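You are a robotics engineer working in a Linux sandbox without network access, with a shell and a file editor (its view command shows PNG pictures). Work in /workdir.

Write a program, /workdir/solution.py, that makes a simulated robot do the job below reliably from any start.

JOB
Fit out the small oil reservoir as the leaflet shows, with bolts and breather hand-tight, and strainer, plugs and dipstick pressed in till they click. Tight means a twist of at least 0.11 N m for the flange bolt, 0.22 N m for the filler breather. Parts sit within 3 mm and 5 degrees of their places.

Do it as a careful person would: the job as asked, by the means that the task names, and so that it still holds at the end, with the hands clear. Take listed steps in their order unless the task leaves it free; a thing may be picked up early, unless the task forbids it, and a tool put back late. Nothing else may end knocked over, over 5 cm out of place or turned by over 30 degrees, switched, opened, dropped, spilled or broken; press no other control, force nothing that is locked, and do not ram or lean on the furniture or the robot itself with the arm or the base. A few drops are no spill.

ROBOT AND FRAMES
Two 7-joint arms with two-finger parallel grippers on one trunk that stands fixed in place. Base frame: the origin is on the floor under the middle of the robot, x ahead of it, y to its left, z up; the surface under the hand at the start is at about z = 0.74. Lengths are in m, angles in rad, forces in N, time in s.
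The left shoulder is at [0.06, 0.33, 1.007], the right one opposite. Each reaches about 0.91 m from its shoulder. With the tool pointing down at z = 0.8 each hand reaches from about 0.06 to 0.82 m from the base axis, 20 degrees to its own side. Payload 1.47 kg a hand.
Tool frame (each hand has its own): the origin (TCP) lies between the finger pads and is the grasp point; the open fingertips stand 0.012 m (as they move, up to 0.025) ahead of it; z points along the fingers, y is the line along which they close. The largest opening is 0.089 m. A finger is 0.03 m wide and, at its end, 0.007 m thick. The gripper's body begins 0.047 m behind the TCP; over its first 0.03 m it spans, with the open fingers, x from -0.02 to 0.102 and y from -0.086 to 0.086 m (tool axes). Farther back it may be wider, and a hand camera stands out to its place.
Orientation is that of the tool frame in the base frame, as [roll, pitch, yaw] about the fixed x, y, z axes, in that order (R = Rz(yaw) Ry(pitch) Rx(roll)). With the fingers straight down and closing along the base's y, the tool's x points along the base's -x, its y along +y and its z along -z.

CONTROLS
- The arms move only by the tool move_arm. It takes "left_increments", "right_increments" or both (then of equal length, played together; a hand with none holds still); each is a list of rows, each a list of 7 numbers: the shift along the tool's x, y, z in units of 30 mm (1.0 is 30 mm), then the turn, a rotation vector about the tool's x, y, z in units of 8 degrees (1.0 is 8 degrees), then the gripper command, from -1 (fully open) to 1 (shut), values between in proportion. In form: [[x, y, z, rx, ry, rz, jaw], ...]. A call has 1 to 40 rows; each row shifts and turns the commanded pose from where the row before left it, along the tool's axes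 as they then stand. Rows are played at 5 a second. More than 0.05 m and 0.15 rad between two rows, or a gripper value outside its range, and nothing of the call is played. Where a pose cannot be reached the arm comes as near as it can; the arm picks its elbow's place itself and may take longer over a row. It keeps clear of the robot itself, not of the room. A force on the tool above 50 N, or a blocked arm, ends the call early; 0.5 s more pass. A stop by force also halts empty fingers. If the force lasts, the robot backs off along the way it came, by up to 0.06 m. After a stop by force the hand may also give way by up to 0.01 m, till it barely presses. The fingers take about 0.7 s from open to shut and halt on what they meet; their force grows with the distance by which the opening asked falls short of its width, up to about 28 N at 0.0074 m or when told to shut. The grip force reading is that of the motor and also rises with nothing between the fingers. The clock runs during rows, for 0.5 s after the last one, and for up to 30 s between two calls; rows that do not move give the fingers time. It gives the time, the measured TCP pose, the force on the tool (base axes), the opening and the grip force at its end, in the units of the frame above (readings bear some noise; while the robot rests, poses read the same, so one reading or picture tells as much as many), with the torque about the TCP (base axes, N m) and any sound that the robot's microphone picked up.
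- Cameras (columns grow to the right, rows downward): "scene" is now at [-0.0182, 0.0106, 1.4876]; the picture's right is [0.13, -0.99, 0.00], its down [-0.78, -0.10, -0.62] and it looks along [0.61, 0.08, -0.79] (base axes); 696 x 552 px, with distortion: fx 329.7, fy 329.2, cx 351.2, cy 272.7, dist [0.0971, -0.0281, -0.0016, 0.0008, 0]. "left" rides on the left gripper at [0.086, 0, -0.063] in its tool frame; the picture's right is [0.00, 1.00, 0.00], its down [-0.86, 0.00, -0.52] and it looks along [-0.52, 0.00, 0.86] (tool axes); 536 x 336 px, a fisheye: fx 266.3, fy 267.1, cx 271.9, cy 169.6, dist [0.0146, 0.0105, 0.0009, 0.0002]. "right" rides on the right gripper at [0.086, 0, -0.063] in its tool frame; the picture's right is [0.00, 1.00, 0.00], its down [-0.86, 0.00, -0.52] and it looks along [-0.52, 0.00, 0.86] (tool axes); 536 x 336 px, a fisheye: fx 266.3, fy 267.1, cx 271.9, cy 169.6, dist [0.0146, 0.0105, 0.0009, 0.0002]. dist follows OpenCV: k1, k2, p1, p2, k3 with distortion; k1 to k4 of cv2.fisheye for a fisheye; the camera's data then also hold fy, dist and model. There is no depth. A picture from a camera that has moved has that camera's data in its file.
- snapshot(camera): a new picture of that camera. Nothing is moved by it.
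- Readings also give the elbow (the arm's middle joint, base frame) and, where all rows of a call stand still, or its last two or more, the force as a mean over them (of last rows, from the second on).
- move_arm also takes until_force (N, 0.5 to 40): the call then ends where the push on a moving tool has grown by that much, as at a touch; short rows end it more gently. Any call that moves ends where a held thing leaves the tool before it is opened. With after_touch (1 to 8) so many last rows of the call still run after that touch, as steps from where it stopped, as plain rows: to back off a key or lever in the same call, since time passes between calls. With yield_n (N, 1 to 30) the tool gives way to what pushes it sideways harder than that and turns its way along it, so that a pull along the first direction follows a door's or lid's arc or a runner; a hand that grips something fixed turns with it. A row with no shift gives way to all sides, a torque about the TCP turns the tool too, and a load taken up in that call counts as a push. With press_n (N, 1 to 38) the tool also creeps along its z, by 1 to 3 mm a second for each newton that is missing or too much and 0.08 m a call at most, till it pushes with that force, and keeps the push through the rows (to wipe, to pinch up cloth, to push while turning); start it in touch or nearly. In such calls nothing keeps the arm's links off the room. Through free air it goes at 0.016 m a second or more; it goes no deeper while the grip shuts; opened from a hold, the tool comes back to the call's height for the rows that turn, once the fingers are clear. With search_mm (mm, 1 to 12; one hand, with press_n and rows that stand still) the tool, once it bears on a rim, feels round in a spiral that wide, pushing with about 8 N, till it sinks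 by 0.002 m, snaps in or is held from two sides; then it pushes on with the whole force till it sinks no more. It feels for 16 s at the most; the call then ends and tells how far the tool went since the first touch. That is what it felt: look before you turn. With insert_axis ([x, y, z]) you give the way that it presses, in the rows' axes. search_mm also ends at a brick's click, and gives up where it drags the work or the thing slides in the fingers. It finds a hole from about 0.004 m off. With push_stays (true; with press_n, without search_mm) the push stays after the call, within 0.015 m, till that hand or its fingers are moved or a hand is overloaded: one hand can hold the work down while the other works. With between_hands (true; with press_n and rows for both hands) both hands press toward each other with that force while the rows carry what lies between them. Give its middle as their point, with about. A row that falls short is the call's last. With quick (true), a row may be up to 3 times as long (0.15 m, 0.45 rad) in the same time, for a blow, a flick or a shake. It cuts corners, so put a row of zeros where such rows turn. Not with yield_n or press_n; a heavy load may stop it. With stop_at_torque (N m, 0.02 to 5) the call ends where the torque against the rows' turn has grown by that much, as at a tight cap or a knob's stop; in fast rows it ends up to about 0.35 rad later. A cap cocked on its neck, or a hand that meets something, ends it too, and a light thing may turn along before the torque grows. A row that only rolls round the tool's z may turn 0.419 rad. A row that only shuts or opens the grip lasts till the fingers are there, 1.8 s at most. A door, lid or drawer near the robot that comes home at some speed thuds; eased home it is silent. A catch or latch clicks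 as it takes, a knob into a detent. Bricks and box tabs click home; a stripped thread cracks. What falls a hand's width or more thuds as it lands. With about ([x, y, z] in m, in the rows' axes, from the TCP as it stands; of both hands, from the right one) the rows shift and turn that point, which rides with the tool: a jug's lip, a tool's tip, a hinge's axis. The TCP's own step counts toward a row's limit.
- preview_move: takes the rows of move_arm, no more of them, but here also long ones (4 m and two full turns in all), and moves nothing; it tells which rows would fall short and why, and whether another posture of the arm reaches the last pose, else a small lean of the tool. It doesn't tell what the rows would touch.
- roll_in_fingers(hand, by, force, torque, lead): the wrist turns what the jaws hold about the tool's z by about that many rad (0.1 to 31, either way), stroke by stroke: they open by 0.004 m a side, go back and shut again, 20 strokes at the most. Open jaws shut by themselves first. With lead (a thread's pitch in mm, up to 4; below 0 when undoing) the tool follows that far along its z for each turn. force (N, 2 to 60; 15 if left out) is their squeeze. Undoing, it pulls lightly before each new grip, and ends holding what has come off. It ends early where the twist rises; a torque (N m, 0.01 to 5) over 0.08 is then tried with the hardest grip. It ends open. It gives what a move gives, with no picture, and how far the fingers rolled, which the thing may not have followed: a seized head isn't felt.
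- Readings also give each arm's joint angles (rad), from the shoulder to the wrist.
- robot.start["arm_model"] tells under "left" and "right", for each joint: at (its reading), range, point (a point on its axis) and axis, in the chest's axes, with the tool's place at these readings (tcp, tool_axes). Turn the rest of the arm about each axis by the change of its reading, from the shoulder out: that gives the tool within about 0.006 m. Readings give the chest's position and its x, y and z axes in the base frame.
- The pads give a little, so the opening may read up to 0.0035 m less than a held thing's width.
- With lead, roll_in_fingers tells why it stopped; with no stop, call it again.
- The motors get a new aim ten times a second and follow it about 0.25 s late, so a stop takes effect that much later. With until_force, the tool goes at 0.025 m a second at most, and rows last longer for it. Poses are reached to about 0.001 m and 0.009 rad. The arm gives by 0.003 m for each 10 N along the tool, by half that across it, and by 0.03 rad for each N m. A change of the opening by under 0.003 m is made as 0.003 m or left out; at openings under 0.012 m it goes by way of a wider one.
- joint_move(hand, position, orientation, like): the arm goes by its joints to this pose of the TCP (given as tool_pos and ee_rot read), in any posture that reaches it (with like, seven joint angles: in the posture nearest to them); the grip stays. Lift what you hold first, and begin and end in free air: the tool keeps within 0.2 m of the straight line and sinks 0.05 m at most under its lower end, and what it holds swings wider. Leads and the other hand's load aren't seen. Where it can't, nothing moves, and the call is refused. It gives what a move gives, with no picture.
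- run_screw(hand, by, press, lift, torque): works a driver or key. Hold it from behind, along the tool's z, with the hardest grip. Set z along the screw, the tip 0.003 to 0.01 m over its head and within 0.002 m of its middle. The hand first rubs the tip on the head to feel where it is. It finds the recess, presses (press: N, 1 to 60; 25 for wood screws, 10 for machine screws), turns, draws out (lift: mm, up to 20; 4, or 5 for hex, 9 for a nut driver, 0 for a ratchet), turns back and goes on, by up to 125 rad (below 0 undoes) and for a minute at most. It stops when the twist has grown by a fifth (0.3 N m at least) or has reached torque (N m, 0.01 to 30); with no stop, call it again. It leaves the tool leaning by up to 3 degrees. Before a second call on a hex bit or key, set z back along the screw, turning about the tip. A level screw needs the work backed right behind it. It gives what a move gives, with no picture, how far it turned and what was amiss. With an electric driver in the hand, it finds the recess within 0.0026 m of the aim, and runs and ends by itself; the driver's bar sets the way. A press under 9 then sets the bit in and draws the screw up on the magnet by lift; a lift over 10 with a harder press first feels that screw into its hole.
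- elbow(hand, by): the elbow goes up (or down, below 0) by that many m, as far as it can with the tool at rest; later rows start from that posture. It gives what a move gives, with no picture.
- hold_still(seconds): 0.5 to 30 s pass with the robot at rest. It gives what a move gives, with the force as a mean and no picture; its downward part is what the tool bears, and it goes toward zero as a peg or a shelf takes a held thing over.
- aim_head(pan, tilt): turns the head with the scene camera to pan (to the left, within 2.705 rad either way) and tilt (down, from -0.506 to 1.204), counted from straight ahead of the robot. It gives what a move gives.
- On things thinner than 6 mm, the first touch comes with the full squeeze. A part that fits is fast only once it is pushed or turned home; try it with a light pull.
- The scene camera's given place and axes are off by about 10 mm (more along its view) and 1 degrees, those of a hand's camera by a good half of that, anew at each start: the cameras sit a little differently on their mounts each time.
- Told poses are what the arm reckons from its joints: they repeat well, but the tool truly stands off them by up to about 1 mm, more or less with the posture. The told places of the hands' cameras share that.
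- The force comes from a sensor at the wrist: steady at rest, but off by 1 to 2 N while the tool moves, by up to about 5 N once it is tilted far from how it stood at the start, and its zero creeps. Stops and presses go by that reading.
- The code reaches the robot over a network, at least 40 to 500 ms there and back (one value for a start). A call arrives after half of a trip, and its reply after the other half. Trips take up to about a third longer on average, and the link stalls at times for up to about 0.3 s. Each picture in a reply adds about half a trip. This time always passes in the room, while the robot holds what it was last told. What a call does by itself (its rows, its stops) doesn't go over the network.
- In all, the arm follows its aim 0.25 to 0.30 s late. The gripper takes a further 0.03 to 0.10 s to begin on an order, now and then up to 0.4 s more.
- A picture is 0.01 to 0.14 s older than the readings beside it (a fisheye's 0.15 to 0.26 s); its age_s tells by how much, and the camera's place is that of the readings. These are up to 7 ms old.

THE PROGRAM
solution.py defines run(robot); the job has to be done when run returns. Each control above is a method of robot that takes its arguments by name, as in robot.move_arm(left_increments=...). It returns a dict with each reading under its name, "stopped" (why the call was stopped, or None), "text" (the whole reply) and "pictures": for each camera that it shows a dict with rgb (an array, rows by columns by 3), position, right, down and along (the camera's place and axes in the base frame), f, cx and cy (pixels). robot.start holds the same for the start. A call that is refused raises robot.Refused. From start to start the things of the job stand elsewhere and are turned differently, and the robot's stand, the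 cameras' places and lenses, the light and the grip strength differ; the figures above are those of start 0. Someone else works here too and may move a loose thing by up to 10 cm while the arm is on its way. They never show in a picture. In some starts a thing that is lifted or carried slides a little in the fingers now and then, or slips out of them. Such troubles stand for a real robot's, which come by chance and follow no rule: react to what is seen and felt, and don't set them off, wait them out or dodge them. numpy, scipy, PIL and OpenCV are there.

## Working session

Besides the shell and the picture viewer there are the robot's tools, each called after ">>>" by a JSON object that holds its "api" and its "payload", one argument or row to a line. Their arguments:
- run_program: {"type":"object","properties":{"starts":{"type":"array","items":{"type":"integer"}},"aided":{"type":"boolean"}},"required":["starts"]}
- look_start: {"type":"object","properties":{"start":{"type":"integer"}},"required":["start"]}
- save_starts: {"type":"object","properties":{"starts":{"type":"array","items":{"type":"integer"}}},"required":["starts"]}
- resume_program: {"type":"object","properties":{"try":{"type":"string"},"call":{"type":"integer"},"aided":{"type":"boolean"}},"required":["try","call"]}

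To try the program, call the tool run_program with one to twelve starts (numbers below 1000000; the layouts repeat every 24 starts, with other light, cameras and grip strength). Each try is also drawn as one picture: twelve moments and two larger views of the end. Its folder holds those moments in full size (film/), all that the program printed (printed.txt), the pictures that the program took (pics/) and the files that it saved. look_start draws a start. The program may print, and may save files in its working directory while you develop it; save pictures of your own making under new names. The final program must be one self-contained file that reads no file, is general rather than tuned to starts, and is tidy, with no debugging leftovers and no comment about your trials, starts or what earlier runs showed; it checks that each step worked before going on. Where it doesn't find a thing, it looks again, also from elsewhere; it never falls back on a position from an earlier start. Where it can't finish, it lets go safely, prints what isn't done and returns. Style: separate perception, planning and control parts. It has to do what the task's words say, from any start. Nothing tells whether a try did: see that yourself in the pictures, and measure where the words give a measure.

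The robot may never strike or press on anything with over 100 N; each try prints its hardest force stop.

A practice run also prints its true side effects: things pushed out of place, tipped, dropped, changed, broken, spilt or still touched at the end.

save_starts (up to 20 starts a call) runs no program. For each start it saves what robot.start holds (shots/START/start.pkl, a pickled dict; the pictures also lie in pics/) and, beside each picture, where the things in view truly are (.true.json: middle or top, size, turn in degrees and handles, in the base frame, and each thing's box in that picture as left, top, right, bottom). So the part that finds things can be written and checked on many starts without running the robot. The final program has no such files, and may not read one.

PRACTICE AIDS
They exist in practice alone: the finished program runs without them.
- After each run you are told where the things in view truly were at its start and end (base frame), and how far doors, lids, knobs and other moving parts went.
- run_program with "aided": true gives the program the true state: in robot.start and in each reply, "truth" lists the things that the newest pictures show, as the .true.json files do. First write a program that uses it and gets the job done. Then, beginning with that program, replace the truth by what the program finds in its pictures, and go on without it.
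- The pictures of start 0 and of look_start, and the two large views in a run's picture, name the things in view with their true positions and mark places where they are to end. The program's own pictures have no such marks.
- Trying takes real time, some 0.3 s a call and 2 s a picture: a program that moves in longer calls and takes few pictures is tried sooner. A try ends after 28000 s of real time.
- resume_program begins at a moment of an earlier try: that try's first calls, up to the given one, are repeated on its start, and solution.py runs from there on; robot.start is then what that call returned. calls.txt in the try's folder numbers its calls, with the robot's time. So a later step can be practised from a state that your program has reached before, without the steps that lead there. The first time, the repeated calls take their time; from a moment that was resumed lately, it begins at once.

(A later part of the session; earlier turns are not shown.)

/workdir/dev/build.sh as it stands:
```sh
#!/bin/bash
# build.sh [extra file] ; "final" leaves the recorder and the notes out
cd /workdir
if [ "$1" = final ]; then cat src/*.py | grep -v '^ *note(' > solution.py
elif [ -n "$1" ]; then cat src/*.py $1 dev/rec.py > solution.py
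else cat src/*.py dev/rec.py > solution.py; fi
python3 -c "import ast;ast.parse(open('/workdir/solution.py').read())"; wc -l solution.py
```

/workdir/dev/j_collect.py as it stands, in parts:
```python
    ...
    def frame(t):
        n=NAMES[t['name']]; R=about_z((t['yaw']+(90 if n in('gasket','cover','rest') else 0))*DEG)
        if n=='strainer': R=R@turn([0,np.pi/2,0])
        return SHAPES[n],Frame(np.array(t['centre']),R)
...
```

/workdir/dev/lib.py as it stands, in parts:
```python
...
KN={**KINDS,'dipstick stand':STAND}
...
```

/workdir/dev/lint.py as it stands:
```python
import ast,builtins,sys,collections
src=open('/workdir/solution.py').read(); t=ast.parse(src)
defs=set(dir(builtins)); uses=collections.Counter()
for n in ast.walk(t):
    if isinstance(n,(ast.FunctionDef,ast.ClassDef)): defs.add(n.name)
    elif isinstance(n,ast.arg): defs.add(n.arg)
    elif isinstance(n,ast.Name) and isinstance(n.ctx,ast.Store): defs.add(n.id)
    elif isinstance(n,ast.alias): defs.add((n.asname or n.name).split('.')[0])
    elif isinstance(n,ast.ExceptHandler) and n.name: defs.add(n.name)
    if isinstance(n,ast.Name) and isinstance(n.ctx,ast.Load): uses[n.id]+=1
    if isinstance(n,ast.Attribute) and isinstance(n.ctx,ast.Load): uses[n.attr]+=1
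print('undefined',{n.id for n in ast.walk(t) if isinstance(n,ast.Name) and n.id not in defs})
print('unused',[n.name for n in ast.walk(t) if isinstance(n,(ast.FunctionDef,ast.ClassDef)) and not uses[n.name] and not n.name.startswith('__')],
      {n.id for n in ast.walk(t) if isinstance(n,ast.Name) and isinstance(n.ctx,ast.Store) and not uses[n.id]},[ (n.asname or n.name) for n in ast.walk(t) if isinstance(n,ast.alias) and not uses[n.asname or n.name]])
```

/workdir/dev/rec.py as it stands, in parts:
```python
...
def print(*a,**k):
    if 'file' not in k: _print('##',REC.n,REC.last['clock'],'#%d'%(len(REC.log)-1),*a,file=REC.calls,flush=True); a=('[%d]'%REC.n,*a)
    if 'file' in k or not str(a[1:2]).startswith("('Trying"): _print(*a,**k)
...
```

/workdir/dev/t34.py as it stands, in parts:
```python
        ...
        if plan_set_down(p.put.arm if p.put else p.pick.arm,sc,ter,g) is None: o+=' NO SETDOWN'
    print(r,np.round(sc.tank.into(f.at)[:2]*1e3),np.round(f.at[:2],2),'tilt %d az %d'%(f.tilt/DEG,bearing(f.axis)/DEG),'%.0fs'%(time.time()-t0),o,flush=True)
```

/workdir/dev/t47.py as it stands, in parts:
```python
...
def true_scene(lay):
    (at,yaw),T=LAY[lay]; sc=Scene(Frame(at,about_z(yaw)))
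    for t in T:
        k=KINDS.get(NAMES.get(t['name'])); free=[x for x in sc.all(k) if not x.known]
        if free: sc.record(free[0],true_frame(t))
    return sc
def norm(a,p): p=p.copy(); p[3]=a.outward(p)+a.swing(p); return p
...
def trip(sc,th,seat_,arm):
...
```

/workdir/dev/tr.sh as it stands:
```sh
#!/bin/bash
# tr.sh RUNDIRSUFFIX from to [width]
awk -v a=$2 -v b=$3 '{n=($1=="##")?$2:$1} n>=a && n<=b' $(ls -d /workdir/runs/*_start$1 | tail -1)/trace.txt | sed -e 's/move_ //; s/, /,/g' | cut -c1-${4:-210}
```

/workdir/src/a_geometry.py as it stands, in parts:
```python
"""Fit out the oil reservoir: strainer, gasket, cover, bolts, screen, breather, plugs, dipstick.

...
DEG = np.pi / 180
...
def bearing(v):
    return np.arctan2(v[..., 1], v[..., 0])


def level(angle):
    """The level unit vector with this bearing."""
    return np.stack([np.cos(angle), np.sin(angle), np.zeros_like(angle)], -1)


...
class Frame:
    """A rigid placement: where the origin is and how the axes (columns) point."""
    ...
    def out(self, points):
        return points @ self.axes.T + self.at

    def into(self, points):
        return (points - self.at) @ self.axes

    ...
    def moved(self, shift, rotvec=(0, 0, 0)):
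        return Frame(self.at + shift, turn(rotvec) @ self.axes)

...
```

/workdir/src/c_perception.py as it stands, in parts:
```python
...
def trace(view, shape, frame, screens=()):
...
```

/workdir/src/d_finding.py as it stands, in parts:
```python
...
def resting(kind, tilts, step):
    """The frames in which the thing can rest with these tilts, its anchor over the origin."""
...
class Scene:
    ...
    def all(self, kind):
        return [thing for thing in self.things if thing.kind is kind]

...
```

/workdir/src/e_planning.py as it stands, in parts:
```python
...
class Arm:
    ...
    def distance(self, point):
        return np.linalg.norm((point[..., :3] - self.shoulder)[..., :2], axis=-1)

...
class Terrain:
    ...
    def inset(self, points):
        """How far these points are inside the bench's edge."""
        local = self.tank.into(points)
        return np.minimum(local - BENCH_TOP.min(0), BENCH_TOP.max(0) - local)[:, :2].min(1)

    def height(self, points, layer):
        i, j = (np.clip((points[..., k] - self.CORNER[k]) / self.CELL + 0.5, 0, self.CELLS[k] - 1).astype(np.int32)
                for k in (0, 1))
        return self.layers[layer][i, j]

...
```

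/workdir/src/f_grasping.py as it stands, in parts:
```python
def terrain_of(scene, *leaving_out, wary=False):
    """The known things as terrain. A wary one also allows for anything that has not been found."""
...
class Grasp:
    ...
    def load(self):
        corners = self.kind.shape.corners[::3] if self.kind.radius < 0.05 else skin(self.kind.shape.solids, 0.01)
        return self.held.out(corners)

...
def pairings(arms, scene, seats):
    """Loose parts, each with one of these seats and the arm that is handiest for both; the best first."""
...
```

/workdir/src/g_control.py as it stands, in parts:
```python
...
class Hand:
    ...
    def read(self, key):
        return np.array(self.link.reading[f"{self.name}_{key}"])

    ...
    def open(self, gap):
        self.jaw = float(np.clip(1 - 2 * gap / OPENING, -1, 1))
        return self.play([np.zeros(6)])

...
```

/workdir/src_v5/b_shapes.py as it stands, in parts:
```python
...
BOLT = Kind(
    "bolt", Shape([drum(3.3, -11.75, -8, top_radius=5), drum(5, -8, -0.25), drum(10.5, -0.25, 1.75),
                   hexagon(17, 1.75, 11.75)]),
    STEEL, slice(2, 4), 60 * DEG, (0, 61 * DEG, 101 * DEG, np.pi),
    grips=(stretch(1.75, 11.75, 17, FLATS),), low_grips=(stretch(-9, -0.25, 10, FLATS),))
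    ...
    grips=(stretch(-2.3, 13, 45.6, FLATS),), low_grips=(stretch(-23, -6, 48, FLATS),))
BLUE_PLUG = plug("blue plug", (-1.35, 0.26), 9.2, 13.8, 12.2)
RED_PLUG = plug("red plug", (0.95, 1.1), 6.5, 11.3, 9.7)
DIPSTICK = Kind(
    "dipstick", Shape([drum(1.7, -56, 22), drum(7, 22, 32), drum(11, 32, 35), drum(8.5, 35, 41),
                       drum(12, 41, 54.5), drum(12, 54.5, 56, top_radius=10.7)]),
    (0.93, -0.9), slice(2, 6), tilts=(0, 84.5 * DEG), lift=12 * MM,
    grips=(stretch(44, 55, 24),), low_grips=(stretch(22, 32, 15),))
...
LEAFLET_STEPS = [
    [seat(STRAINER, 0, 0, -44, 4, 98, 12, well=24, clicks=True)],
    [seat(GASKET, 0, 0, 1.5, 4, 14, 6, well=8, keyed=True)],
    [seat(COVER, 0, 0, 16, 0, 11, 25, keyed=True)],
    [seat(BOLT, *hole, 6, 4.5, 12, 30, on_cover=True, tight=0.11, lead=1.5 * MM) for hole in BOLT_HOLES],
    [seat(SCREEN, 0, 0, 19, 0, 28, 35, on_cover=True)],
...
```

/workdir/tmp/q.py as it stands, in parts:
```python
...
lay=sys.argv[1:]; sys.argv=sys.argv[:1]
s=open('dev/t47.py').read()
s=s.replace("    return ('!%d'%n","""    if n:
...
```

```bash
cd /workdir && cat > dev/t48.py <<'EOF'
# planning coverage, with routes, for moved or toppled parts
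import sys
args=sys.argv[1:]; sys.argv=sys.argv[:1]
exec(open('dev/t47.py').read())
rng=np.random.default_rng(int(args[0])); names=args[2:] or ['strainer','bolt','bolt','bolt','screen','breather','blue plug','red plug','dipstick','dipstick']
for n in range(int(args[1])):
    lay=rng.integers(24); sc=true_scene(lay); kind=KN[names[rng.integers(len(names))]]
    for stp in LEAFLET_STEPS:
        if any(s.kind is kind for s in stp): seats=[s for s in stp if s.kind is kind]; break
        for s in stp:
            t=[t for t in sc.all(s.kind) if not t.seat][0]; t.frame=sc.tank@Frame(s.home); t.seat=s; t.known=True
    T=[t for t in sc.all(kind) if t.known]; th=T[rng.integers(len(T))]; ter=terrain_of(sc,th)
    for _ in range(200):
        tilt=kind.tilts[rng.integers(1,len(kind.tilts))] if len(kind.tilts)>1 and (rng.random()<.75 or kind is DIPSTICK) else 0
        F=resting(replace(kind,lift=0) if kind is DIPSTICK else kind,[tilt],7*DEG); f=F[rng.integers(len(F))]
        f=f.moved(np.r_[th.frame.at[:2]+level(rng.uniform(0,7))[:2]*rng.uniform(.01,.1),sc.z])
        if (ter.height(f.out(kind.shape.surface),0)<sc.z+.002).all() and ter.inset(f.at[None])[0]>.02: break
    else: continue
    th.frame=f; s=seats[rng.integers(len(seats))]; t0=time.time(); O=[]
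    for k in range(3):
        arm=pairings(arms,sc,[s])[0][2] if kind is not BOLT else min(arms,key=lambda a:a.distance(th.frame.at))
        o,fr=trip(sc,th,s,arm); O.append(o)
        if fr is None or 'seat' in o: break
        th.frame=fr
    print('ok ' if 'seat' in O[-1] and '!' not in ''.join(O) else 'BAD',lay,kind.name,np.round(sc.tank.into(f.at)[:2]*1e3),np.round(f.at[:2],3),'tilt %d az %d'%(f.tilt/DEG,bearing(f.axis)/DEG),'%.0fs'%(time.time()-t0),' > '.join(O),flush=True)
EOF
(OMP_NUM_THREADS=1 timeout 500 python3 dev/t48.py 1 100 > tmp/o0.txt 2>&1 &  OMP_NUM_THREADS=1 timeout 500 python3 dev/t48.py 2 100 > tmp/o1.txt 2>&1; wait); cat tmp/o0.txt tmp/o1.txt | grep -c '^ok'; cat tmp/o0.txt tmp/o1.txt | grep -v '^ok';  cat tmp/o0.txt tmp/o1.txt | grep '^ok' | grep SHIFT
```

```text
192
BAD 11 dipstick [  16. -260.] [ 0.686 -0.269] tilt 84 az -166 1s r52(3.5)!1 seat-32(0.9)
BAD 11 screen [   7. -363.] [ 0.677 -0.372] tilt 0 az 0 8s r0(0.8) seat0(1.0)!2
BAD 21 bolt [ 214. -479.] [ 0.836 -0.439] tilt 60 az 152 0s r60(1.9)!3 seat-1(0.3)
BAD 7 bolt [-163.  -38.] [0.457 0.003] tilt 60 az -41 5s r0(0.1) SHIFT > r52(2.5)!2 seat-9(1.4)!4
BAD 11 screen [ -62. -453.] [ 0.608 -0.463] tilt 0 az 0 11s r0(0.8) seat0(1.0)!2
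BAD 0 dipstick [  44. -182.] [ 0.664 -0.092] tilt 84 az 166 5s NONE
BAD 3 breather [ 343. -135.] [ 0.966 -0.141] tilt 92 az -69 4s NONE
BAD 23 bolt [ 104. -143.] [ 0.775 -0.203] tilt 60 az 124 3s NONE
ok  13 bolt [ -29. -178.] [ 0.591 -0.188] tilt 101 az -159 4s r-5(0.7) SHIFT > r0(1.0) H1.1@0.09 seat0(0.8)
ok  8 dipstick [  50. -193.] [ 0.62  -0.204] tilt 84 az -166 4s r-7(1.8) SHIFT > r-5(0.8) H1.0@0.14 seat0(0.0)
ok  11 bolt [ -83. -181.] [ 0.587 -0.19 ] tilt 60 az -145 3s r-13(0.7) SHIFT > r45(2.3) seat-16(1.8)
ok  17 bolt [-118.   98.] [0.552 0.038] tilt 60 az -117 4s l-21(0.7) SHIFT > l45(2.6) seat-16(1.8)
ok  9 screen [-124.  -49.] [0.396 0.091] tilt 79 az -103 4s r0(1.9) SHIFT > r0(0.2) H0.8@0.13 seat0(1.0)
ok  2 dipstick [  -6. -220.] [ 0.465 -0.229] tilt 84 az 159 4s l1(0.2) SHIFT > l-5(0.8) H0.9@0.12 seat0(0.0)
ok  17 dipstick [  65. -196.] [ 0.735 -0.256] tilt 84 az 166 5s r-2(1.2) SHIFT > r-5(0.8) H0.9@0.10 seat5(0.4)
ok  18 dipstick [  92. -193.] [ 0.563 -0.204] tilt 84 az -173 4s r1(0.5) SHIFT > r-5(0.8) H0.9@0.12 seat0(0.0)
ok  17 dipstick [  25. -191.] [ 0.695 -0.252] tilt 84 az -173 6s r4(1.7) SHIFT > r-5(0.8) H0.9@0.10 seat5(0.4)
ok  1 dipstick [ 117. -160.] [ 0.686 -0.22 ] tilt 84 az -138 4s r3(0.8) SHIFT > r0(1.0) H0.9@0.14 seat0(0.0)
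ok  8 bolt [-222. -108.] [ 0.348 -0.118] tilt 101 az 166 2s r0(0.0) SHIFT > r0(0.9) H1.2@0.08 seat0(0.7)
ok  1 blue plug [ 128. -114.] [ 0.697 -0.173] tilt 97 az -76 4s r-6(0.6) SHIFT > r-5(0.9) H1.3@0.13 seat15(1.3)
ok  21 bolt [-120.  -93.] [ 0.501 -0.053] tilt 101 az 96 2s l-18(1.4) SHIFT > l0(1.0) H1.2@0.09 seat0(0.7)
ok  23 dipstick [  -2. -260.] [ 0.669 -0.32 ] tilt 84 az 117 4s r1(0.0) SHIFT > r-5(0.8) H0.9@0.10 seat5(0.4)
```

```bash
cd /workdir && dev/build.sh && python3 dev/lint.py
```

```text
2422 solution.py
undefined set()
unused [] {'_'} []
```

>>> {"api": "run_program", "payload": {
  "starts": [132,145,147,153,154,155,156,161],
  "aided": true
}}

```text
start 132: the program ran to its end; ended at 1384 s after 652 calls; force stops 0; side effects: none; picture: runs/027_start132/film.png
truly, at the start (base frame, m): cork gasket middle [0.567, 0.316, 0.755], turned -86.0 degrees; cover plate middle [0.394, 0.188, 0.753], turned 88.0 degrees; filler screen middle [0.362, -0.165, 0.758], turned -162.0 degrees; suction strainer middle [0.597, 0.463, 0.761], turned -133.0 degrees; flange bolt middle [0.561, -0.292, 0.752], turned -73.0 degrees; flange bolt middle [0.514, -0.431, 0.752], turned 53.0 degrees; flange bolt middle [0.58, -0.22, 0.752], turned 79.0 degrees; filler breather middle [0.556, -0.358, 0.763], turned 74.0 degrees; red port plug middle [0.661, -0.156, 0.752], turned -126.0 degrees; blue port plug middle [0.399, -0.011, 0.752], turned -58.0 degrees; dipstick middle [0.583, -0.128, 0.808], turned -58.0 degrees; bolt holder middle [0.45, -0.255, 0.751], turned -90.0 degrees; dipstick stand middle [0.583, -0.128, 0.79], turned -58.0 degrees
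truly, at the end (base frame, m): cork gasket middle [0.57, 0.04, 0.877], turned -90.0 degrees; cover plate middle [0.57, 0.04, 0.892], turned 90.0 degrees; flange bolt middle [0.621, -0.007, 0.882], turned 35.0 degrees; flange bolt middle [0.621, 0.087, 0.882], turned -142.0 degrees; flange bolt middle [0.519, 0.087, 0.882], turned 113.0 degrees; flange bolt middle [0.519, -0.007, 0.882], turned 98.0 degrees; filler breather middle [0.57, 0.04, 0.916], turned 143.0 degrees; red port plug middle [0.526, -0.064, 0.886], turned -66.0 degrees; blue port plug middle [0.614, -0.064, 0.886], turned -89.0 degrees; dipstick middle [0.57, 0.144, 0.854], turned 18.0 degrees
[652] All parts are fitted.
[652] cpu 133 pictures 101

start 145: the program ran to its end; ended at 1778 s after 753 calls; force stops 0; side effects: none; picture: runs/027_start145/film.png
truly, at the start (base frame, m): cork gasket middle [0.611, 0.245, 0.755], turned -112.0 degrees; cover plate middle [0.433, 0.232, 0.753], turned -97.0 degrees; filler screen middle [0.547, -0.493, 0.758], turned 139.0 degrees; suction strainer middle [0.433, 0.37, 0.761], turned 159.0 degrees; flange bolt middle [0.409, 0.116, 0.752], turned 59.0 degrees; flange bolt middle [0.622, -0.308, 0.755], turned -112.0 degrees; flange bolt middle [0.432, -0.169, 0.752], turned -130.0 degrees; filler breather middle [0.426, -0.522, 0.763], turned 159.0 degrees; red port plug middle [0.435, -0.117, 0.752], turned -99.0 degrees; dipstick middle [0.661, -0.306, 0.808], turned -101.0 degrees
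truly, at the end (base frame, m): cork gasket middle [0.57, -0.06, 0.877], turned 90.0 degrees; cover plate middle [0.57, -0.06, 0.892], turned -90.0 degrees; flange bolt middle [0.519, -0.013, 0.882], turned 37.0 degrees; flange bolt middle [0.621, -0.107, 0.882], turned 81.0 degrees; flange bolt middle [0.621, -0.013, 0.882], turned 95.0 degrees; flange bolt middle [0.519, -0.107, 0.882], turned -41.0 degrees; filler breather middle [0.57, -0.06, 0.916], turned -156.0 degrees; red port plug middle [0.526, -0.164, 0.886], turned -70.0 degrees; blue port plug middle [0.614, -0.164, 0.886], turned 38.0 degrees; dipstick middle [0.57, 0.044, 0.854], turned -71.0 degrees
[753] All parts are fitted.
[753] cpu 146 pictures 120

start 147: the program ran to its end; ended at 1644 s after 722 calls; force stops 0; side effects: none; picture: runs/027_start147/film.png
truly, at the start (base frame, m): cork gasket middle [0.732, 0.246, 0.755], turned -86.0 degrees; cover plate middle [0.709, 0.421, 0.753], turned -79.0 degrees; filler screen middle [0.742, -0.233, 0.758], turned 154.0 degrees; suction strainer middle [0.529, 0.322, 0.761], turned -76.0 degrees; flange bolt middle [0.736, -0.291, 0.752], turned -14.0 degrees; flange bolt middle [0.423, -0.188, 0.752], turned -12.0 degrees; flange bolt middle [0.579, -0.454, 0.752], turned 46.0 degrees; flange bolt middle [0.666, -0.477, 0.752], turned -139.0 degrees; filler breather middle [0.881, -0.195, 0.763], turned 91.0 degrees; red port plug middle [0.495, -0.416, 0.752], turned -165.0 degrees; blue port plug middle [0.687, -0.4, 0.752], turned 7.0 degrees; dipstick middle [0.637, -0.174, 0.808], turned -112.0 degrees
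truly, at the end (base frame, m): cork gasket middle [0.62, -0.01, 0.877], turned -90.0 degrees; cover plate middle [0.62, -0.01, 0.892], turned -90.0 degrees; filler screen middle [0.62, -0.011, 0.895], turned 168.0 degrees; flange bolt middle [0.671, -0.057, 0.882], turned 24.0 degrees; flange bolt middle [0.569, -0.057, 0.882], turned 19.0 degrees; flange bolt middle [0.671, 0.037, 0.882], turned -113.0 degrees; flange bolt middle [0.569, 0.037, 0.882], turned -83.0 degrees; filler breather middle [0.62, -0.01, 0.916], turned 174.0 degrees; red port plug middle [0.576, -0.114, 0.886], turned -46.0 degrees; blue port plug middle [0.664, -0.114, 0.886], turned 23.0 degrees; dipstick middle [0.62, 0.094, 0.854], turned -172.0 degrees
[722] All parts are fitted.
[722] cpu 165 pictures 114

start 153: the program ran to its end; ended at 1916 s after 851 calls; force stops 0; side effects: none; picture: runs/027_start153/film.png
truly, at the start (base frame, m): cork gasket middle [0.605, 0.442, 0.755], turned -104.0 degrees; cover plate middle [0.378, 0.358, 0.753], turned -47.0 degrees; filler screen middle [0.368, 0.081, 0.758], turned 124.0 degrees; suction strainer middle [0.462, 0.6, 0.761], turned -112.0 degrees; flange bolt middle [0.31, -0.149, 0.752], turned 71.0 degrees; flange bolt middle [0.318, -0.247, 0.752], turned 146.0 degrees; flange bolt middle [0.401, -0.295, 0.752], turned -123.0 degrees; filler breather middle [0.665, -0.139, 0.763], turned -160.0 degrees; red port plug middle [0.626, -0.015, 0.752], turned -53.0 degrees; blue port plug middle [0.3, -0.026, 0.752], turned -42.0 degrees; dipstick middle [0.509, -0.078, 0.808], turned -96.0 degrees; dipstick stand middle [0.509, -0.078, 0.79], turned -96.0 degrees; bolt holder middle [0.4, -0.155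, 0.751], turned -90.0 degrees; gasket rest middle [0.605, 0.442, 0.747], turned -104.0 degrees
truly, at the end (base frame, m): cork gasket middle [0.52, 0.14, 0.877], turned 90.0 degrees; cover plate middle [0.52, 0.14, 0.892], turned -90.0 degrees; flange bolt middle [0.469, 0.187, 0.882], turned -23.0 degrees; flange bolt middle [0.571, 0.187, 0.882], turned 106.0 degrees; flange bolt middle [0.469, 0.093, 0.882], turned 85.0 degrees; flange bolt middle [0.571, 0.093, 0.882], turned -89.0 degrees; filler breather middle [0.52, 0.14, 0.916], turned -140.0 degrees; red port plug middle [0.476, 0.036, 0.886], turned 110.0 degrees; blue port plug middle [0.564, 0.036, 0.886], turned -158.0 degrees; dipstick middle [0.52, 0.244, 0.854], turned -71.0 degrees
[851] All parts are fitted.
[851] cpu 166 pictures 133

start 154: the program ran to its end; ended at 2593 s after 1224 calls; force stops 0; side effects: ot strainer on the floor; picture: runs/027_start154/film.png
truly, at the start (base frame, m): cork gasket middle [0.635, 0.279, 0.755], turned -73.0 degrees; cover plate middle [0.449, 0.307, 0.753], turned 1.0 degrees; filler screen middle [0.774, -0.14, 0.758], turned 65.0 degrees; suction strainer middle [0.6, 0.491, 0.761], turned -119.0 degrees; flange bolt middle [0.404, -0.287, 0.752], turned -92.0 degrees; flange bolt middle [0.444, -0.014, 0.752], turned -161.0 degrees; flange bolt middle [0.582, -0.375, 0.752], turned 173.0 degrees; flange bolt middle [0.54, -0.413, 0.752], turned -112.0 degrees; filler breather middle [0.757, -0.313, 0.763], turned -99.0 degrees; red port plug middle [0.472, -0.121, 0.752], turned -151.0 degrees; blue port plug middle [0.39, -0.031, 0.752], turned -55.0 degrees; dipstick middle [0.62, -0.161, 0.808], turned -67.0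 degrees; gasket rest middle [0.635, 0.279, 0.747], turned -73.0 degrees; bolt holder middle [0.5, -0.255, 0.751], turned -90.0 degrees
truly, at the end (base frame, m): cork gasket middle [0.635, 0.279, 0.755], turned -73.0 degrees; cover plate middle [0.449, 0.307, 0.753], turned 1.0 degrees; filler screen middle [0.774, -0.14, 0.758], turned 65.0 degrees; flange bolt middle [0.404, -0.287, 0.752], turned -92.0 degrees; flange bolt middle [0.444, -0.014, 0.752], turned -161.0 degrees; flange bolt middle [0.582, -0.375, 0.752], turned 173.0 degrees; flange bolt middle [0.54, -0.413, 0.752], turned -112.0 degrees; filler breather middle [0.757, -0.313, 0.763], turned -99.0 degrees; red port plug middle [0.472, -0.121, 0.752], turned -151.0 degrees; blue port plug middle [0.39, -0.031, 0.752], turned -55.0 degrees; dipstick middle [0.62, -0.161, 0.808], turned -67.0 degrees
[1224] Giving up: too many tries have failed.
[1224] Not fitted: strainer, gasket, cover, bolt, bolt, bolt, bolt, screen, breather, blue plug, red plug, dipstick.
[1224] cpu 230 pictures 318

start 155: the program ran to its end; ended at 1708 s after 852 calls; force stops 0; side effects: none; picture: runs/027_start155/film.png
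truly, at the start (base frame, m): cork gasket middle [0.769, 0.24, 0.755], turned -96.0 degrees; cover plate middle [0.543, 0.28, 0.753], turned 72.0 degrees; filler screen middle [0.65, -0.412, 0.758], turned 117.0 degrees; suction strainer middle [0.775, 0.409, 0.761], turned 119.0 degrees; flange bolt middle [0.458, -0.378, 0.752], turned 109.0 degrees; flange bolt middle [0.477, -0.311, 0.752], turned -50.0 degrees; flange bolt middle [0.627, -0.177, 0.752], turned -112.0 degrees; flange bolt middle [0.484, -0.176, 0.752], turned 148.0 degrees; filler breather middle [0.863, -0.2, 0.763], turned 66.0 degrees; red port plug middle [0.652, -0.354, 0.752], turned -140.0 degrees; blue port plug middle [0.76, -0.332, 0.752], turned 129.0 degrees; dipstick middle [0.69, -0.233, 0.808], turned -98.0 degrees; bolt holder middle [0.55, -0.305, 0.751], turned -90.0 degrees; dipstick stand middle [0.69, -0.233, 0.79], turned -98.0 degrees
truly, at the end (base frame, m): cork gasket middle [0.67, -0.01, 0.877], turned -90.0 degrees; cover plate middle [0.67, -0.01, 0.892], turned 90.0 degrees; flange bolt middle [0.721, -0.057, 0.882], turned -160.0 degrees; flange bolt middle [0.721, 0.037, 0.882], turned -173.0 degrees; flange bolt middle [0.619, -0.057, 0.882], turned 80.0 degrees; flange bolt middle [0.619, 0.037, 0.882], turned 129.0 degrees; filler breather middle [0.67, -0.01, 0.916], turned 85.0 degrees; red port plug middle [0.626, -0.114, 0.886], turned 97.0 degrees; blue port plug middle [0.714, -0.114, 0.886], turned 143.0 degrees; dipstick middle [0.67, 0.094, 0.854], turned -83.0 degrees
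[852] All parts are fitted.
[852] cpu 147 pictures 104

start 156: the program ran to its end; ended at 1393 s after 646 calls; force stops 0; side effects: none; picture: runs/027_start156/film.png
truly, at the start (base frame, m): cork gasket middle [0.567, 0.316, 0.755], turned -86.0 degrees; cover plate middle [0.394, 0.188, 0.753], turned 88.0 degrees; filler screen middle [0.362, -0.165, 0.758], turned -162.0 degrees; suction strainer middle [0.598, 0.463, 0.761], turned -133.0 degrees; flange bolt middle [0.561, -0.293, 0.752], turned -73.0 degrees; flange bolt middle [0.514, -0.432, 0.752], turned 53.0 degrees; flange bolt middle [0.58, -0.22, 0.752], turned 79.0 degrees; filler breather middle [0.556, -0.359, 0.763], turned 74.0 degrees; red port plug middle [0.661, -0.156, 0.752], turned -126.0 degrees; blue port plug middle [0.399, -0.011, 0.752], turned -58.0 degrees; dipstick middle [0.583, -0.128, 0.808], turned -58.0 degrees; bolt holder middle [0.45, -0.255, 0.751], turned -90.0 degrees; dipstick stand middle [0.583, -0.128, 0.79], turned -58.0 degrees
truly, at the end (base frame, m): cork gasket middle [0.57, 0.04, 0.877], turned -90.0 degrees; cover plate middle [0.57, 0.04, 0.892], turned 90.0 degrees; flange bolt middle [0.519, -0.007, 0.882], turned 35.0 degrees; flange bolt middle [0.621, 0.087, 0.882], turned -154.0 degrees; flange bolt middle [0.519, 0.087, 0.882], turned 110.0 degrees; flange bolt middle [0.621, -0.007, 0.882], turned 96.0 degrees; filler breather middle [0.57, 0.04, 0.916], turned 83.0 degrees; red port plug middle [0.526, -0.064, 0.886], turned -66.0 degrees; blue port plug middle [0.614, -0.064, 0.886], turned -88.0 degrees; dipstick middle [0.57, 0.144, 0.854], turned 18.0 degrees
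[646] All parts are fitted.
[646] cpu 127 pictures 99

start 161: the program ran to its end; ended at 1486 s after 769 calls; force stops 0; side effects: none; picture: runs/027_start161/film.png
truly, at the start (base frame, m): cork gasket middle [0.715, 0.21, 0.755], turned -90.0 degrees; cover plate middle [0.542, 0.186, 0.753], turned -66.0 degrees; filler screen middle [0.471, -0.232, 0.758], turned -79.0 degrees; suction strainer middle [0.647, 0.334, 0.761], turned 112.0 degrees; flange bolt middle [0.716, -0.527, 0.752], turned 180.0 degrees; flange bolt middle [0.634, -0.403, 0.752], turned 111.0 degrees; flange bolt middle [0.51, -0.484, 0.752], turned 166.0 degrees; flange bolt middle [0.548, -0.008, 0.752], turned 48.0 degrees; filler breather middle [0.921, -0.19, 0.763], turned 121.0 degrees; red port plug middle [0.659, -0.48, 0.752], turned -179.0 degrees; blue port plug middle [0.783, -0.334, 0.752], turned -137.0 degrees; dipstick middle [0.641, -0.207, 0.808], turned -120.0 degrees; bolt holder middle [0.55, -0.355, 0.751], turned -90.0 degrees; dipstick stand middle [0.641, -0.207, 0.79], turned -120.0 degrees
truly, at the end (base frame, m): cork gasket middle [0.67, -0.06, 0.877], turned -90.0 degrees; cover plate middle [0.67, -0.06, 0.892], turned -90.0 degrees; flange bolt middle [0.619, -0.107, 0.882], turned -157.0 degrees; flange bolt middle [0.721, -0.107, 0.882], turned 142.0 degrees; flange bolt middle [0.619, -0.013, 0.882], turned -82.0 degrees; flange bolt middle [0.721, -0.013, 0.882], turned 128.0 degrees; filler breather middle [0.67, -0.06, 0.916], turned 24.0 degrees; red port plug middle [0.626, -0.164, 0.886], turned -149.0 degrees; blue port plug middle [0.714, -0.164, 0.886], turned -122.0 degrees; dipstick middle [0.67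, 0.044, 0.854], turned 179.0 degrees
[769] All parts are fitted.
[769] cpu 147 pictures 99
```

```bash
cd /workdir; for s in 132 145 147 153 154 155 156 161; do echo "== $s"; grep '^##' runs/027_start$s/trace.txt | grep -E "Trying|Giving|shift" | cut -c1-150 | head -12; done; dev/tr.sh 154 76 100 250
```

```text
== 132
## 375 786.5 #58 plan bolt right 1.63 3.097 False False shift err [-0.3, -0.1, -0.1] tilt 0/0
== 145
## 197 463.3 #43 Trying again: the cover does not sit on its seat.
## 328 773.5 #58 plan bolt right 6.78 0.579 False False shift err [0.7, 0.3, 0.0] tilt 145/146
## 332 786.5 #59 Trying again: something has moved round the bolt.
== 147
## 109 265.1 #22 Trying again: the strainer has slipped out of the fingers.
## 322 739.5 #56 Trying again: the bolt has slipped out of the fingers.
== 153
## 86 217.4 #20 Trying again: the strainer has slipped out of the fingers.
## 192 445.9 #40 Trying again: the cover has slipped out of the fingers.
## 633 1391.3 #95 Trying again: the blue plug has slipped out of the fingers.
## 696 1549.3 #106 Trying again: the fingers did not shut on the blue plug as they should.
## 715 1599.2 #109 Trying again: the fingers did not shut on the blue plug as they should.
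## 737 1663.0 #112 Trying again: the fingers did not shut on the blue plug as they should.
## 748 1686.3 #114 plan blue plug left 26.723 1.363 False False shift err [1.3, 1.2, -2.3] tilt 0/61
## 781 1763.5 #119 Trying again: the fingers did not shut on the blue plug as they should.
== 154
## 91 262.6 #20 Trying again: the strainer has slipped out of the fingers.
## 199 485.6 #47 Trying again: no strainer is in sight.
## 302 696.4 #74 Trying again: no strainer is in sight.
## 404 906.3 #101 Trying again: no strainer is in sight.
## 505 1114.2 #128 Trying again: no strainer is in sight.
## 606 1321.5 #155 Trying again: no strainer is in sight.
## 708 1528.7 #182 Trying again: no strainer is in sight.
## 810 1738.7 #209 Trying again: no strainer is in sight.
## 914 1952.4 #236 Trying again: no strainer is in sight.
## 1017 2164.1 #263 Trying again: no strainer is in sight.
## 1118 2370.5 #290 Trying again: no strainer is in sight.
## 1220 2577.8 #317 Trying again: no strainer is in sight.
== 155
## 193 419.6 #39 Trying again: the bolt has slipped out of the fingers.
== 156
## 375 806.8 #58 plan bolt right 7.32 3.604 False False shift err [-1.5, -0.6, -0.7] tilt 0/0
== 161
76 217.0 l 16  [0.5998,0.4927,0.8329] [3.141,-0.004,-1.459] F [0.4,-0.1,0.0] T [0.02,0.05,0.01] g 0.089 q [-0.8,0.5,0.6,1.8,-0.4,0.9,-1.5]  
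77 snapshot left #18 
## 77 217.0 #18 measured strainer 0.851 0.451
## 77 217.0 #18 plan strainer left 0.0 0.271 True True 0.762 err [0.7,-0.5,0.3] tilt 90/90
78 228.3 l 1  [0.5998,0.4929,0.833] [3.141,-0.004,-1.459] F [0.4,-0.4,-0.2] T [0.06,0.06,0.01] g 0.089 q [-0.8,0.5,0.6,1.8,-0.4,0.9,-1.5]  
79 233.7 l 22  [0.602,0.4929,0.8276] [3.14,-0.003,1.075] F [0.3,0.0,0.0] T [0.0,0.03,0.01] g 0.089 q [-0.4,0.5,0.1,1.8,-0.1,0.8,0.8]  
80 snapshot left #19 
81 236.0 l 1  [0.602,0.4928,0.8276] [3.14,-0.003,1.073] F [0.6,0.0,0.1] T [-0.01,0.07,0.01] g 0.0621 q [-0.4,0.5,0.1,1.8,-0.1,0.8,0.8]  
82 241.2 l 21 {'until_force': 4} [0.6023,0.4935,0.7769] [-3.135,0.002,1.082] F [0.3,-0.4,0.2] T [0.05,0.04,0.01] g 0.0621 q [-0.4,0.6,0.1,1.8,-0.1,0.7,0.8]  
83 243.3 l 1  [0.6023,0.4933,0.7771] [-3.135,0.002,1.082] F [0.5,-0.3,0.3] T [0.04,0.04,0.02] g 0.04 q [-0.4,0.6,0.1,1.8,-0.1,0.7,0.8]  PART strainer [0.6,0.491,0.761] [-3.1,-0.8,16.1] tilt 90
84 snapshot left #20 gripped
## 84 243.3 #20 gripped [-3.4,-0.0,15.5] -89.563
85 246.2 l 7  [0.6018,0.493,0.8163] [-3.135,0.002,1.082] F [0.2,-0.1,-1.1] T [0.01,0.02,0.0] g 0.04 q [-0.4,0.5,0.1,1.8,-0.1,0.8,0.8]  PART strainer [0.6,0.491,0.8] [-2.6,-0.5,16.3] tilt 90
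86 247.6 l 2  [0.6016,0.4929,0.8202] [-3.135,0.002,1.082] F [0.2,-0.3,-1.3] T [0.04,0.03,0.01] g 0.04 q [-0.4,0.5,0.1,1.8,-0.1,0.8,0.8]  PART strainer [0.599,0.491,0.804] [-2.9,-1.3,16.2] tilt 90
87 252.7 l 20  [0.4602,0.0772,0.9726] [3.136,0.784,1.566] F [0.2,-0.1,-1.3] T [0.02,0.02,-0.01] g 0.04 q [-0.1,-0.1,0.4,2.3,1.0,1.0,1.2]  PART strainer [0.46,0.064,0.964] [-3.3,-0.2,15.4] tilt 45
88 254.2 r 1  [0.2601,-0.5499,1.1] [-3.14,0.004,-0.84] F [-0.4,0.1,-0.4] T [-0.02,-0.06,0.0] g 0.0422 q [-0.8,-0.6,-0.0,2.2,-0.0,1.6,0.0]  PART strainer [0.46,0.065,0.964] [-323.9,-559.1,138.2] tilt 45
89 259.6 r 22  [0.4593,-0.1018,0.9965] [3.14,-0.775,1.573] F [-1.2,4.4,-0.7] T [-0.4,-0.14,-0.12] g 0.0422 q [0.5,-0.2,-0.3,2.3,0.9,1.0,-1.8]  PART strainer [0.46,0.065,0.964] [96.4,0.8,139.9] tilt 45
90 260.9 r 2 {'until_force': 6} [0.4603,-0.1019,0.9968] [3.14,-0.777,1.571] F [-1.4,4.3,-0.9] T [-0.37,-0.16,-0.15] g 0.0422 q [0.5,-0.2,-0.3,2.3,0.9,1.0,-1.8]  PART strainer [0.46,0.065,0.964] [96.0,-0.5,140.4] tilt 45
91 262.6 l 7  [0.4604,0.0296,0.926] [3.138,0.785,1.571] F [0.0,-0.4,0.1] T [0.04,-0.01,0.0] g 0.0 q [-0.0,0.0,0.5,2.3,1.1,0.8,1.2] {'stopped': 'stopped in row 5 (left hand): the held thing left the tool; the comman','heard': 'thud'} PART strainer [0.
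## 91 262.6 #20 Trying again: the strainer has slipped out of the fingers.
92 263.9 l 1  [0.4602,0.03,0.9258] [3.138,0.785,1.573] F [0.2,-0.2,-0.1] T [0.0,0.01,0.0] g 0.0109 q [-0.0,0.0,0.5,2.3,1.1,0.8,1.2] {'heard': 'thud,thud'} PART strainer [0.782,-0.154,0.064] [478.5,318.7,741.3] tilt 99
93 266.3 l 7  [0.4605,0.0298,0.9761] [3.136,0.785,1.571] F [0.0,-0.2,0.0] T [0.01,-0.01,0.01] g 0.0109 q [-0.1,-0.1,0.4,2.3,1.0,0.9,1.3]  PART strainer [0.919,-0.164,0.021] [537.9,453.9,815.2] tilt 90
94 267.7 l 2  [0.4605,0.0296,0.9775] [3.136,0.785,1.571] F [-0.1,-0.1,0.1] T [0.02,-0.02,0.01] g 0.0109 q [-0.1,-0.1,0.4,2.3,1.0,0.9,1.3]  PART strainer [0.919,-0.164,0.021] [539.1,453.9,816.1] tilt 90
95 272.0 l 17  [0.2606,0.5506,1.1004] [-3.14,0.002,0.836] F [0.1,-0.6,-0.1] T [0.09,0.0,0.01] g 0.0109 q [-0.4,-0.6,-0.3,2.2,-0.2,1.6,0.2]  PART strainer [0.919,-0.164,0.021] [-86.6,969.3,1078.0] tilt 90
96 273.6 joint l 0  [0.2606,0.5503,1.1004] [-3.14,0.0,0.836] F [-0.2,0.0,0.4] T [-0.01,-0.04,0.02] g 0.0109 q [-0.8,-0.6,-0.0,2.2,-0.0,1.5,0.0]  PART strainer [0.919,-0.164,0.021] [-88.6,969.1,1077.9] tilt 90
97 274.9 r 1  [0.4603,-0.102,0.9968] [3.14,-0.777,1.571] F [-1.5,4.7,-0.8] T [-0.42,-0.17,-0.16] g 0.0538 q [0.5,-0.2,-0.3,2.3,0.9,1.0,-1.8]  PART strainer [0.919,-0.164,0.021] [-728.4,457.6,653.0] tilt 90
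98 277.3 r 7  [0.4603,-0.1023,1.0464] [3.14,-0.777,1.571] F [-1.4,4.6,-0.5] T [-0.44,-0.16,-0.15] g 0.0538 q [0.5,-0.2,-0.2,2.2,0.8,1.1,-1.7]  PART strainer [0.919,-0.164,0.021] [-763.0,457.6,688.5] tilt 90
99 282.6 r 22  [0.2599,-0.5503,1.1008] [-3.139,0.0,-0.836] F [-0.4,0.3,-0.5] T [-0.05,-0.07,-0.01] g 0.0538 q [-0.7,-0.6,-0.1,2.2,-0.0,1.5,0.0]  PART strainer [0.919,-0.164,0.021] [155.3,-745.2,1081.7] tilt 90
100 283.9 joint r 0  [0.2602,-0.5499,1.0997] [-3.139,0.0,-0.836] F [-0.4,0.2,-0.5] T [-0.03,-0.07,-0.01] g 0.0538 q [-0.8,-0.6,-0.0,2.2,-0.0,1.5,0.0]  PART strainer [0.919,-0.164,0.021] [155.4,-744.7,1080.6] tilt 90
```

```bash
cd /workdir && cat > dev/slips.py <<'EOF'
import glob,re,sys,pickle,numpy as np
LAY=pickle.load(open('tmp/layouts.pkl','rb'))
for r in sorted(glob.glob('runs/0[2-9]*_start*')):
    s=int(r.split('start')[1]); tank=LAY[s%24][0][0]
    try: T=open(r+'/trace.txt').read().split('\n')
    except OSError: continue
    for i,l in enumerate(T):
        if l.startswith('##') and 'slipped out' in l:
            kind=l.split('the ')[1].split(' has')[0]
            calls=[x for x in T[:i] if not x.startswith('##') and 'snapshot' not in x]
            v=lambda x,k=0:np.array(eval(re.findall(r'\[[-\d., e]+\]',x)[k]))
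            p=v(calls[-1]); hand=calls[-1].split()[3]; prev=[x for x in calls[:-1] if x.split()[3]==hand][-1]
            j=max(k for k in range(i) if 'gripped [' in T[k] or 'offered' in T[k]); g=[x for x in T[:j] if not x.startswith('##') and 'snapshot' not in x][-1]
            after=[x for x in T[i:i+7] if 'PART' in x]
            f=np.array(eval(re.findall(r'PART [a-z ]+(\[[^]]+\])',after[-1])[0])) if after else np.full(3,np.nan)
            tilt=after[-1].split()[-1] if after else ''
            n=sum(1 for x in T[j:i] if not x.startswith('##') and 'snapshot' not in x)
            print(r[5:].ljust(13),kind.ljust(9),'t %4.1f calls %d'%(float(l.split()[2])-float(g.split()[1]),n),'from grip %.2f'%np.linalg.norm(p-v(g)),'h %.2f'%(p[2]-.74-.02),'at',np.round((p-tank)[:2],2),'-> went %.2f'%np.linalg.norm((f-p)[:2]),np.round((f-p)[:2],2),'z %.2f'%f[2],tilt, calls[-1].split('stopped')[-1][:45] if 'stopped' in calls[-1] else '')
EOF
python3 dev/slips.py
```

```text
021_start126  bolt      t  2.2 calls 1 from grip 0.04 h 0.06 at [-0.06 -0.49] -> went 0.02 [-0.02  0.  ] z 0.75 102  in row 6 (right hand): the held thing left t
021_start130  bolt      t 28.8 calls 8 from grip 0.40 h 0.16 at [ 0.06 -0.06] -> went 0.11 [-0.11  0.01] z 0.88 0  in row 3 (right hand): the held thing left t
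025_start136  strainer  t  5.2 calls 3 from grip 0.10 h 0.14 at [-0.05 -0.44] -> went 0.04 [-0.   -0.04] z 0.78 0  in row 6 (right hand): the held thing left t
025_start136  bolt      t  1.8 calls 1 from grip 0.04 h 0.06 at [-0.19 -0.12] -> went 0.13 [0.05 0.12] z 0.75 0  in row 6 (left hand): the held thing left th
025_start139  dipstick  t 29.3 calls 10 from grip 0.38 h 0.20 at [0.   0.11] -> went 0.00 [-0. -0.] z 0.85 0  in row 20 (right hand): the held thing left 
025_start141  dipstick  t  2.6 calls 1 from grip 0.10 h 0.21 at [ 0.03 -0.18] -> went 0.01 [0.   0.01] z 0.81 0  in row 10 (right hand): the held thing left 
026_start145  bolt      t  2.3 calls 1 from grip 0.04 h 0.06 at [-0.15 -0.12] -> went 0.19 [0.1  0.16] z 0.88 0  in row 7 (left hand): the held thing left th
026_start147  breather  t  5.4 calls 3 from grip 0.14 h 0.13 at [ 0.17 -0.14] -> went 0.19 [ 0.14 -0.14] z 0.76 94  in row 6 (right hand): the held thing left t
026_start149  bolt      t  2.0 calls 1 from grip 0.03 h 0.06 at [ 0.14 -0.16] -> went 0.23 [-0.19  0.11] z 0.88 0  in row 5 (right hand): the held thing left t
026_start153  strainer  t  7.0 calls 3 from grip 0.36 h 0.16 at [-0.13  0.14] -> went 0.04 [-0.    0.04] z 0.77 90  in row 14 (left hand): the held thing left t
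026_start154  bolt      t  5.6 calls 2 from grip 0.15 h 0.13 at [-0.21 -0.17] -> went 0.27 [0.16 0.22] z 0.88 0  in row 10 (left hand): the held thing left t
026_start155  dipstick  t  5.7 calls 3 from grip 0.19 h 0.28 at [ 0.01 -0.13] -> went 0.07 [ 0.04 -0.05] z 0.75 84  in row 6 (right hand): the held thing left t
027_start147  strainer  t 24.1 calls 11 from grip 0.07 h 0.24 at [-0.11 -0.06] -> went 0.07 [-0.03 -0.06] z 0.76 90  in row 8 (right hand): the held thing left t
027_start147  bolt      t  6.5 calls 3 from grip 0.31 h 0.17 at [ 0.02 -0.18] -> went 0.29 [ 0.03 -0.29] z 0.75 0  in row 12 (right hand): the held thing left 
027_start153  strainer  t  2.1 calls 1 from grip 0.04 h 0.06 at [-0.06  0.46] -> went 0.11 [ 0.11 -0.04] z 0.76 90  in row 7 (left hand): the held thing left th
027_start153  cover     t  5.1 calls 3 from grip 0.12 h 0.13 at [-0.14  0.21] -> went 0.00 [-0.  0.] z 0.75 0  in row 4 (left hand): the held thing left th
027_start153  blue plug t  5.4 calls 3 from grip 0.17 h 0.16 at [-0.13 -0.14] -> went 0.08 [ 0.07 -0.04] z 0.75 61  in row 7 (left hand): the held thing left th
027_start154  strainer  t 19.3 calls 7 from grip 0.51 h 0.17 at [-0.16 -0.01] -> went 0.50 [ 0.46 -0.19] z 0.02 90  in row 5 (left hand): the held thing left th
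027_start155  bolt      t  1.7 calls 1 from grip 0.03 h 0.05 at [-0.19 -0.17] -> went 0.20 [-0.03 -0.2 ] z 0.75 0  in row 5 (right hand): the held thing left t
```

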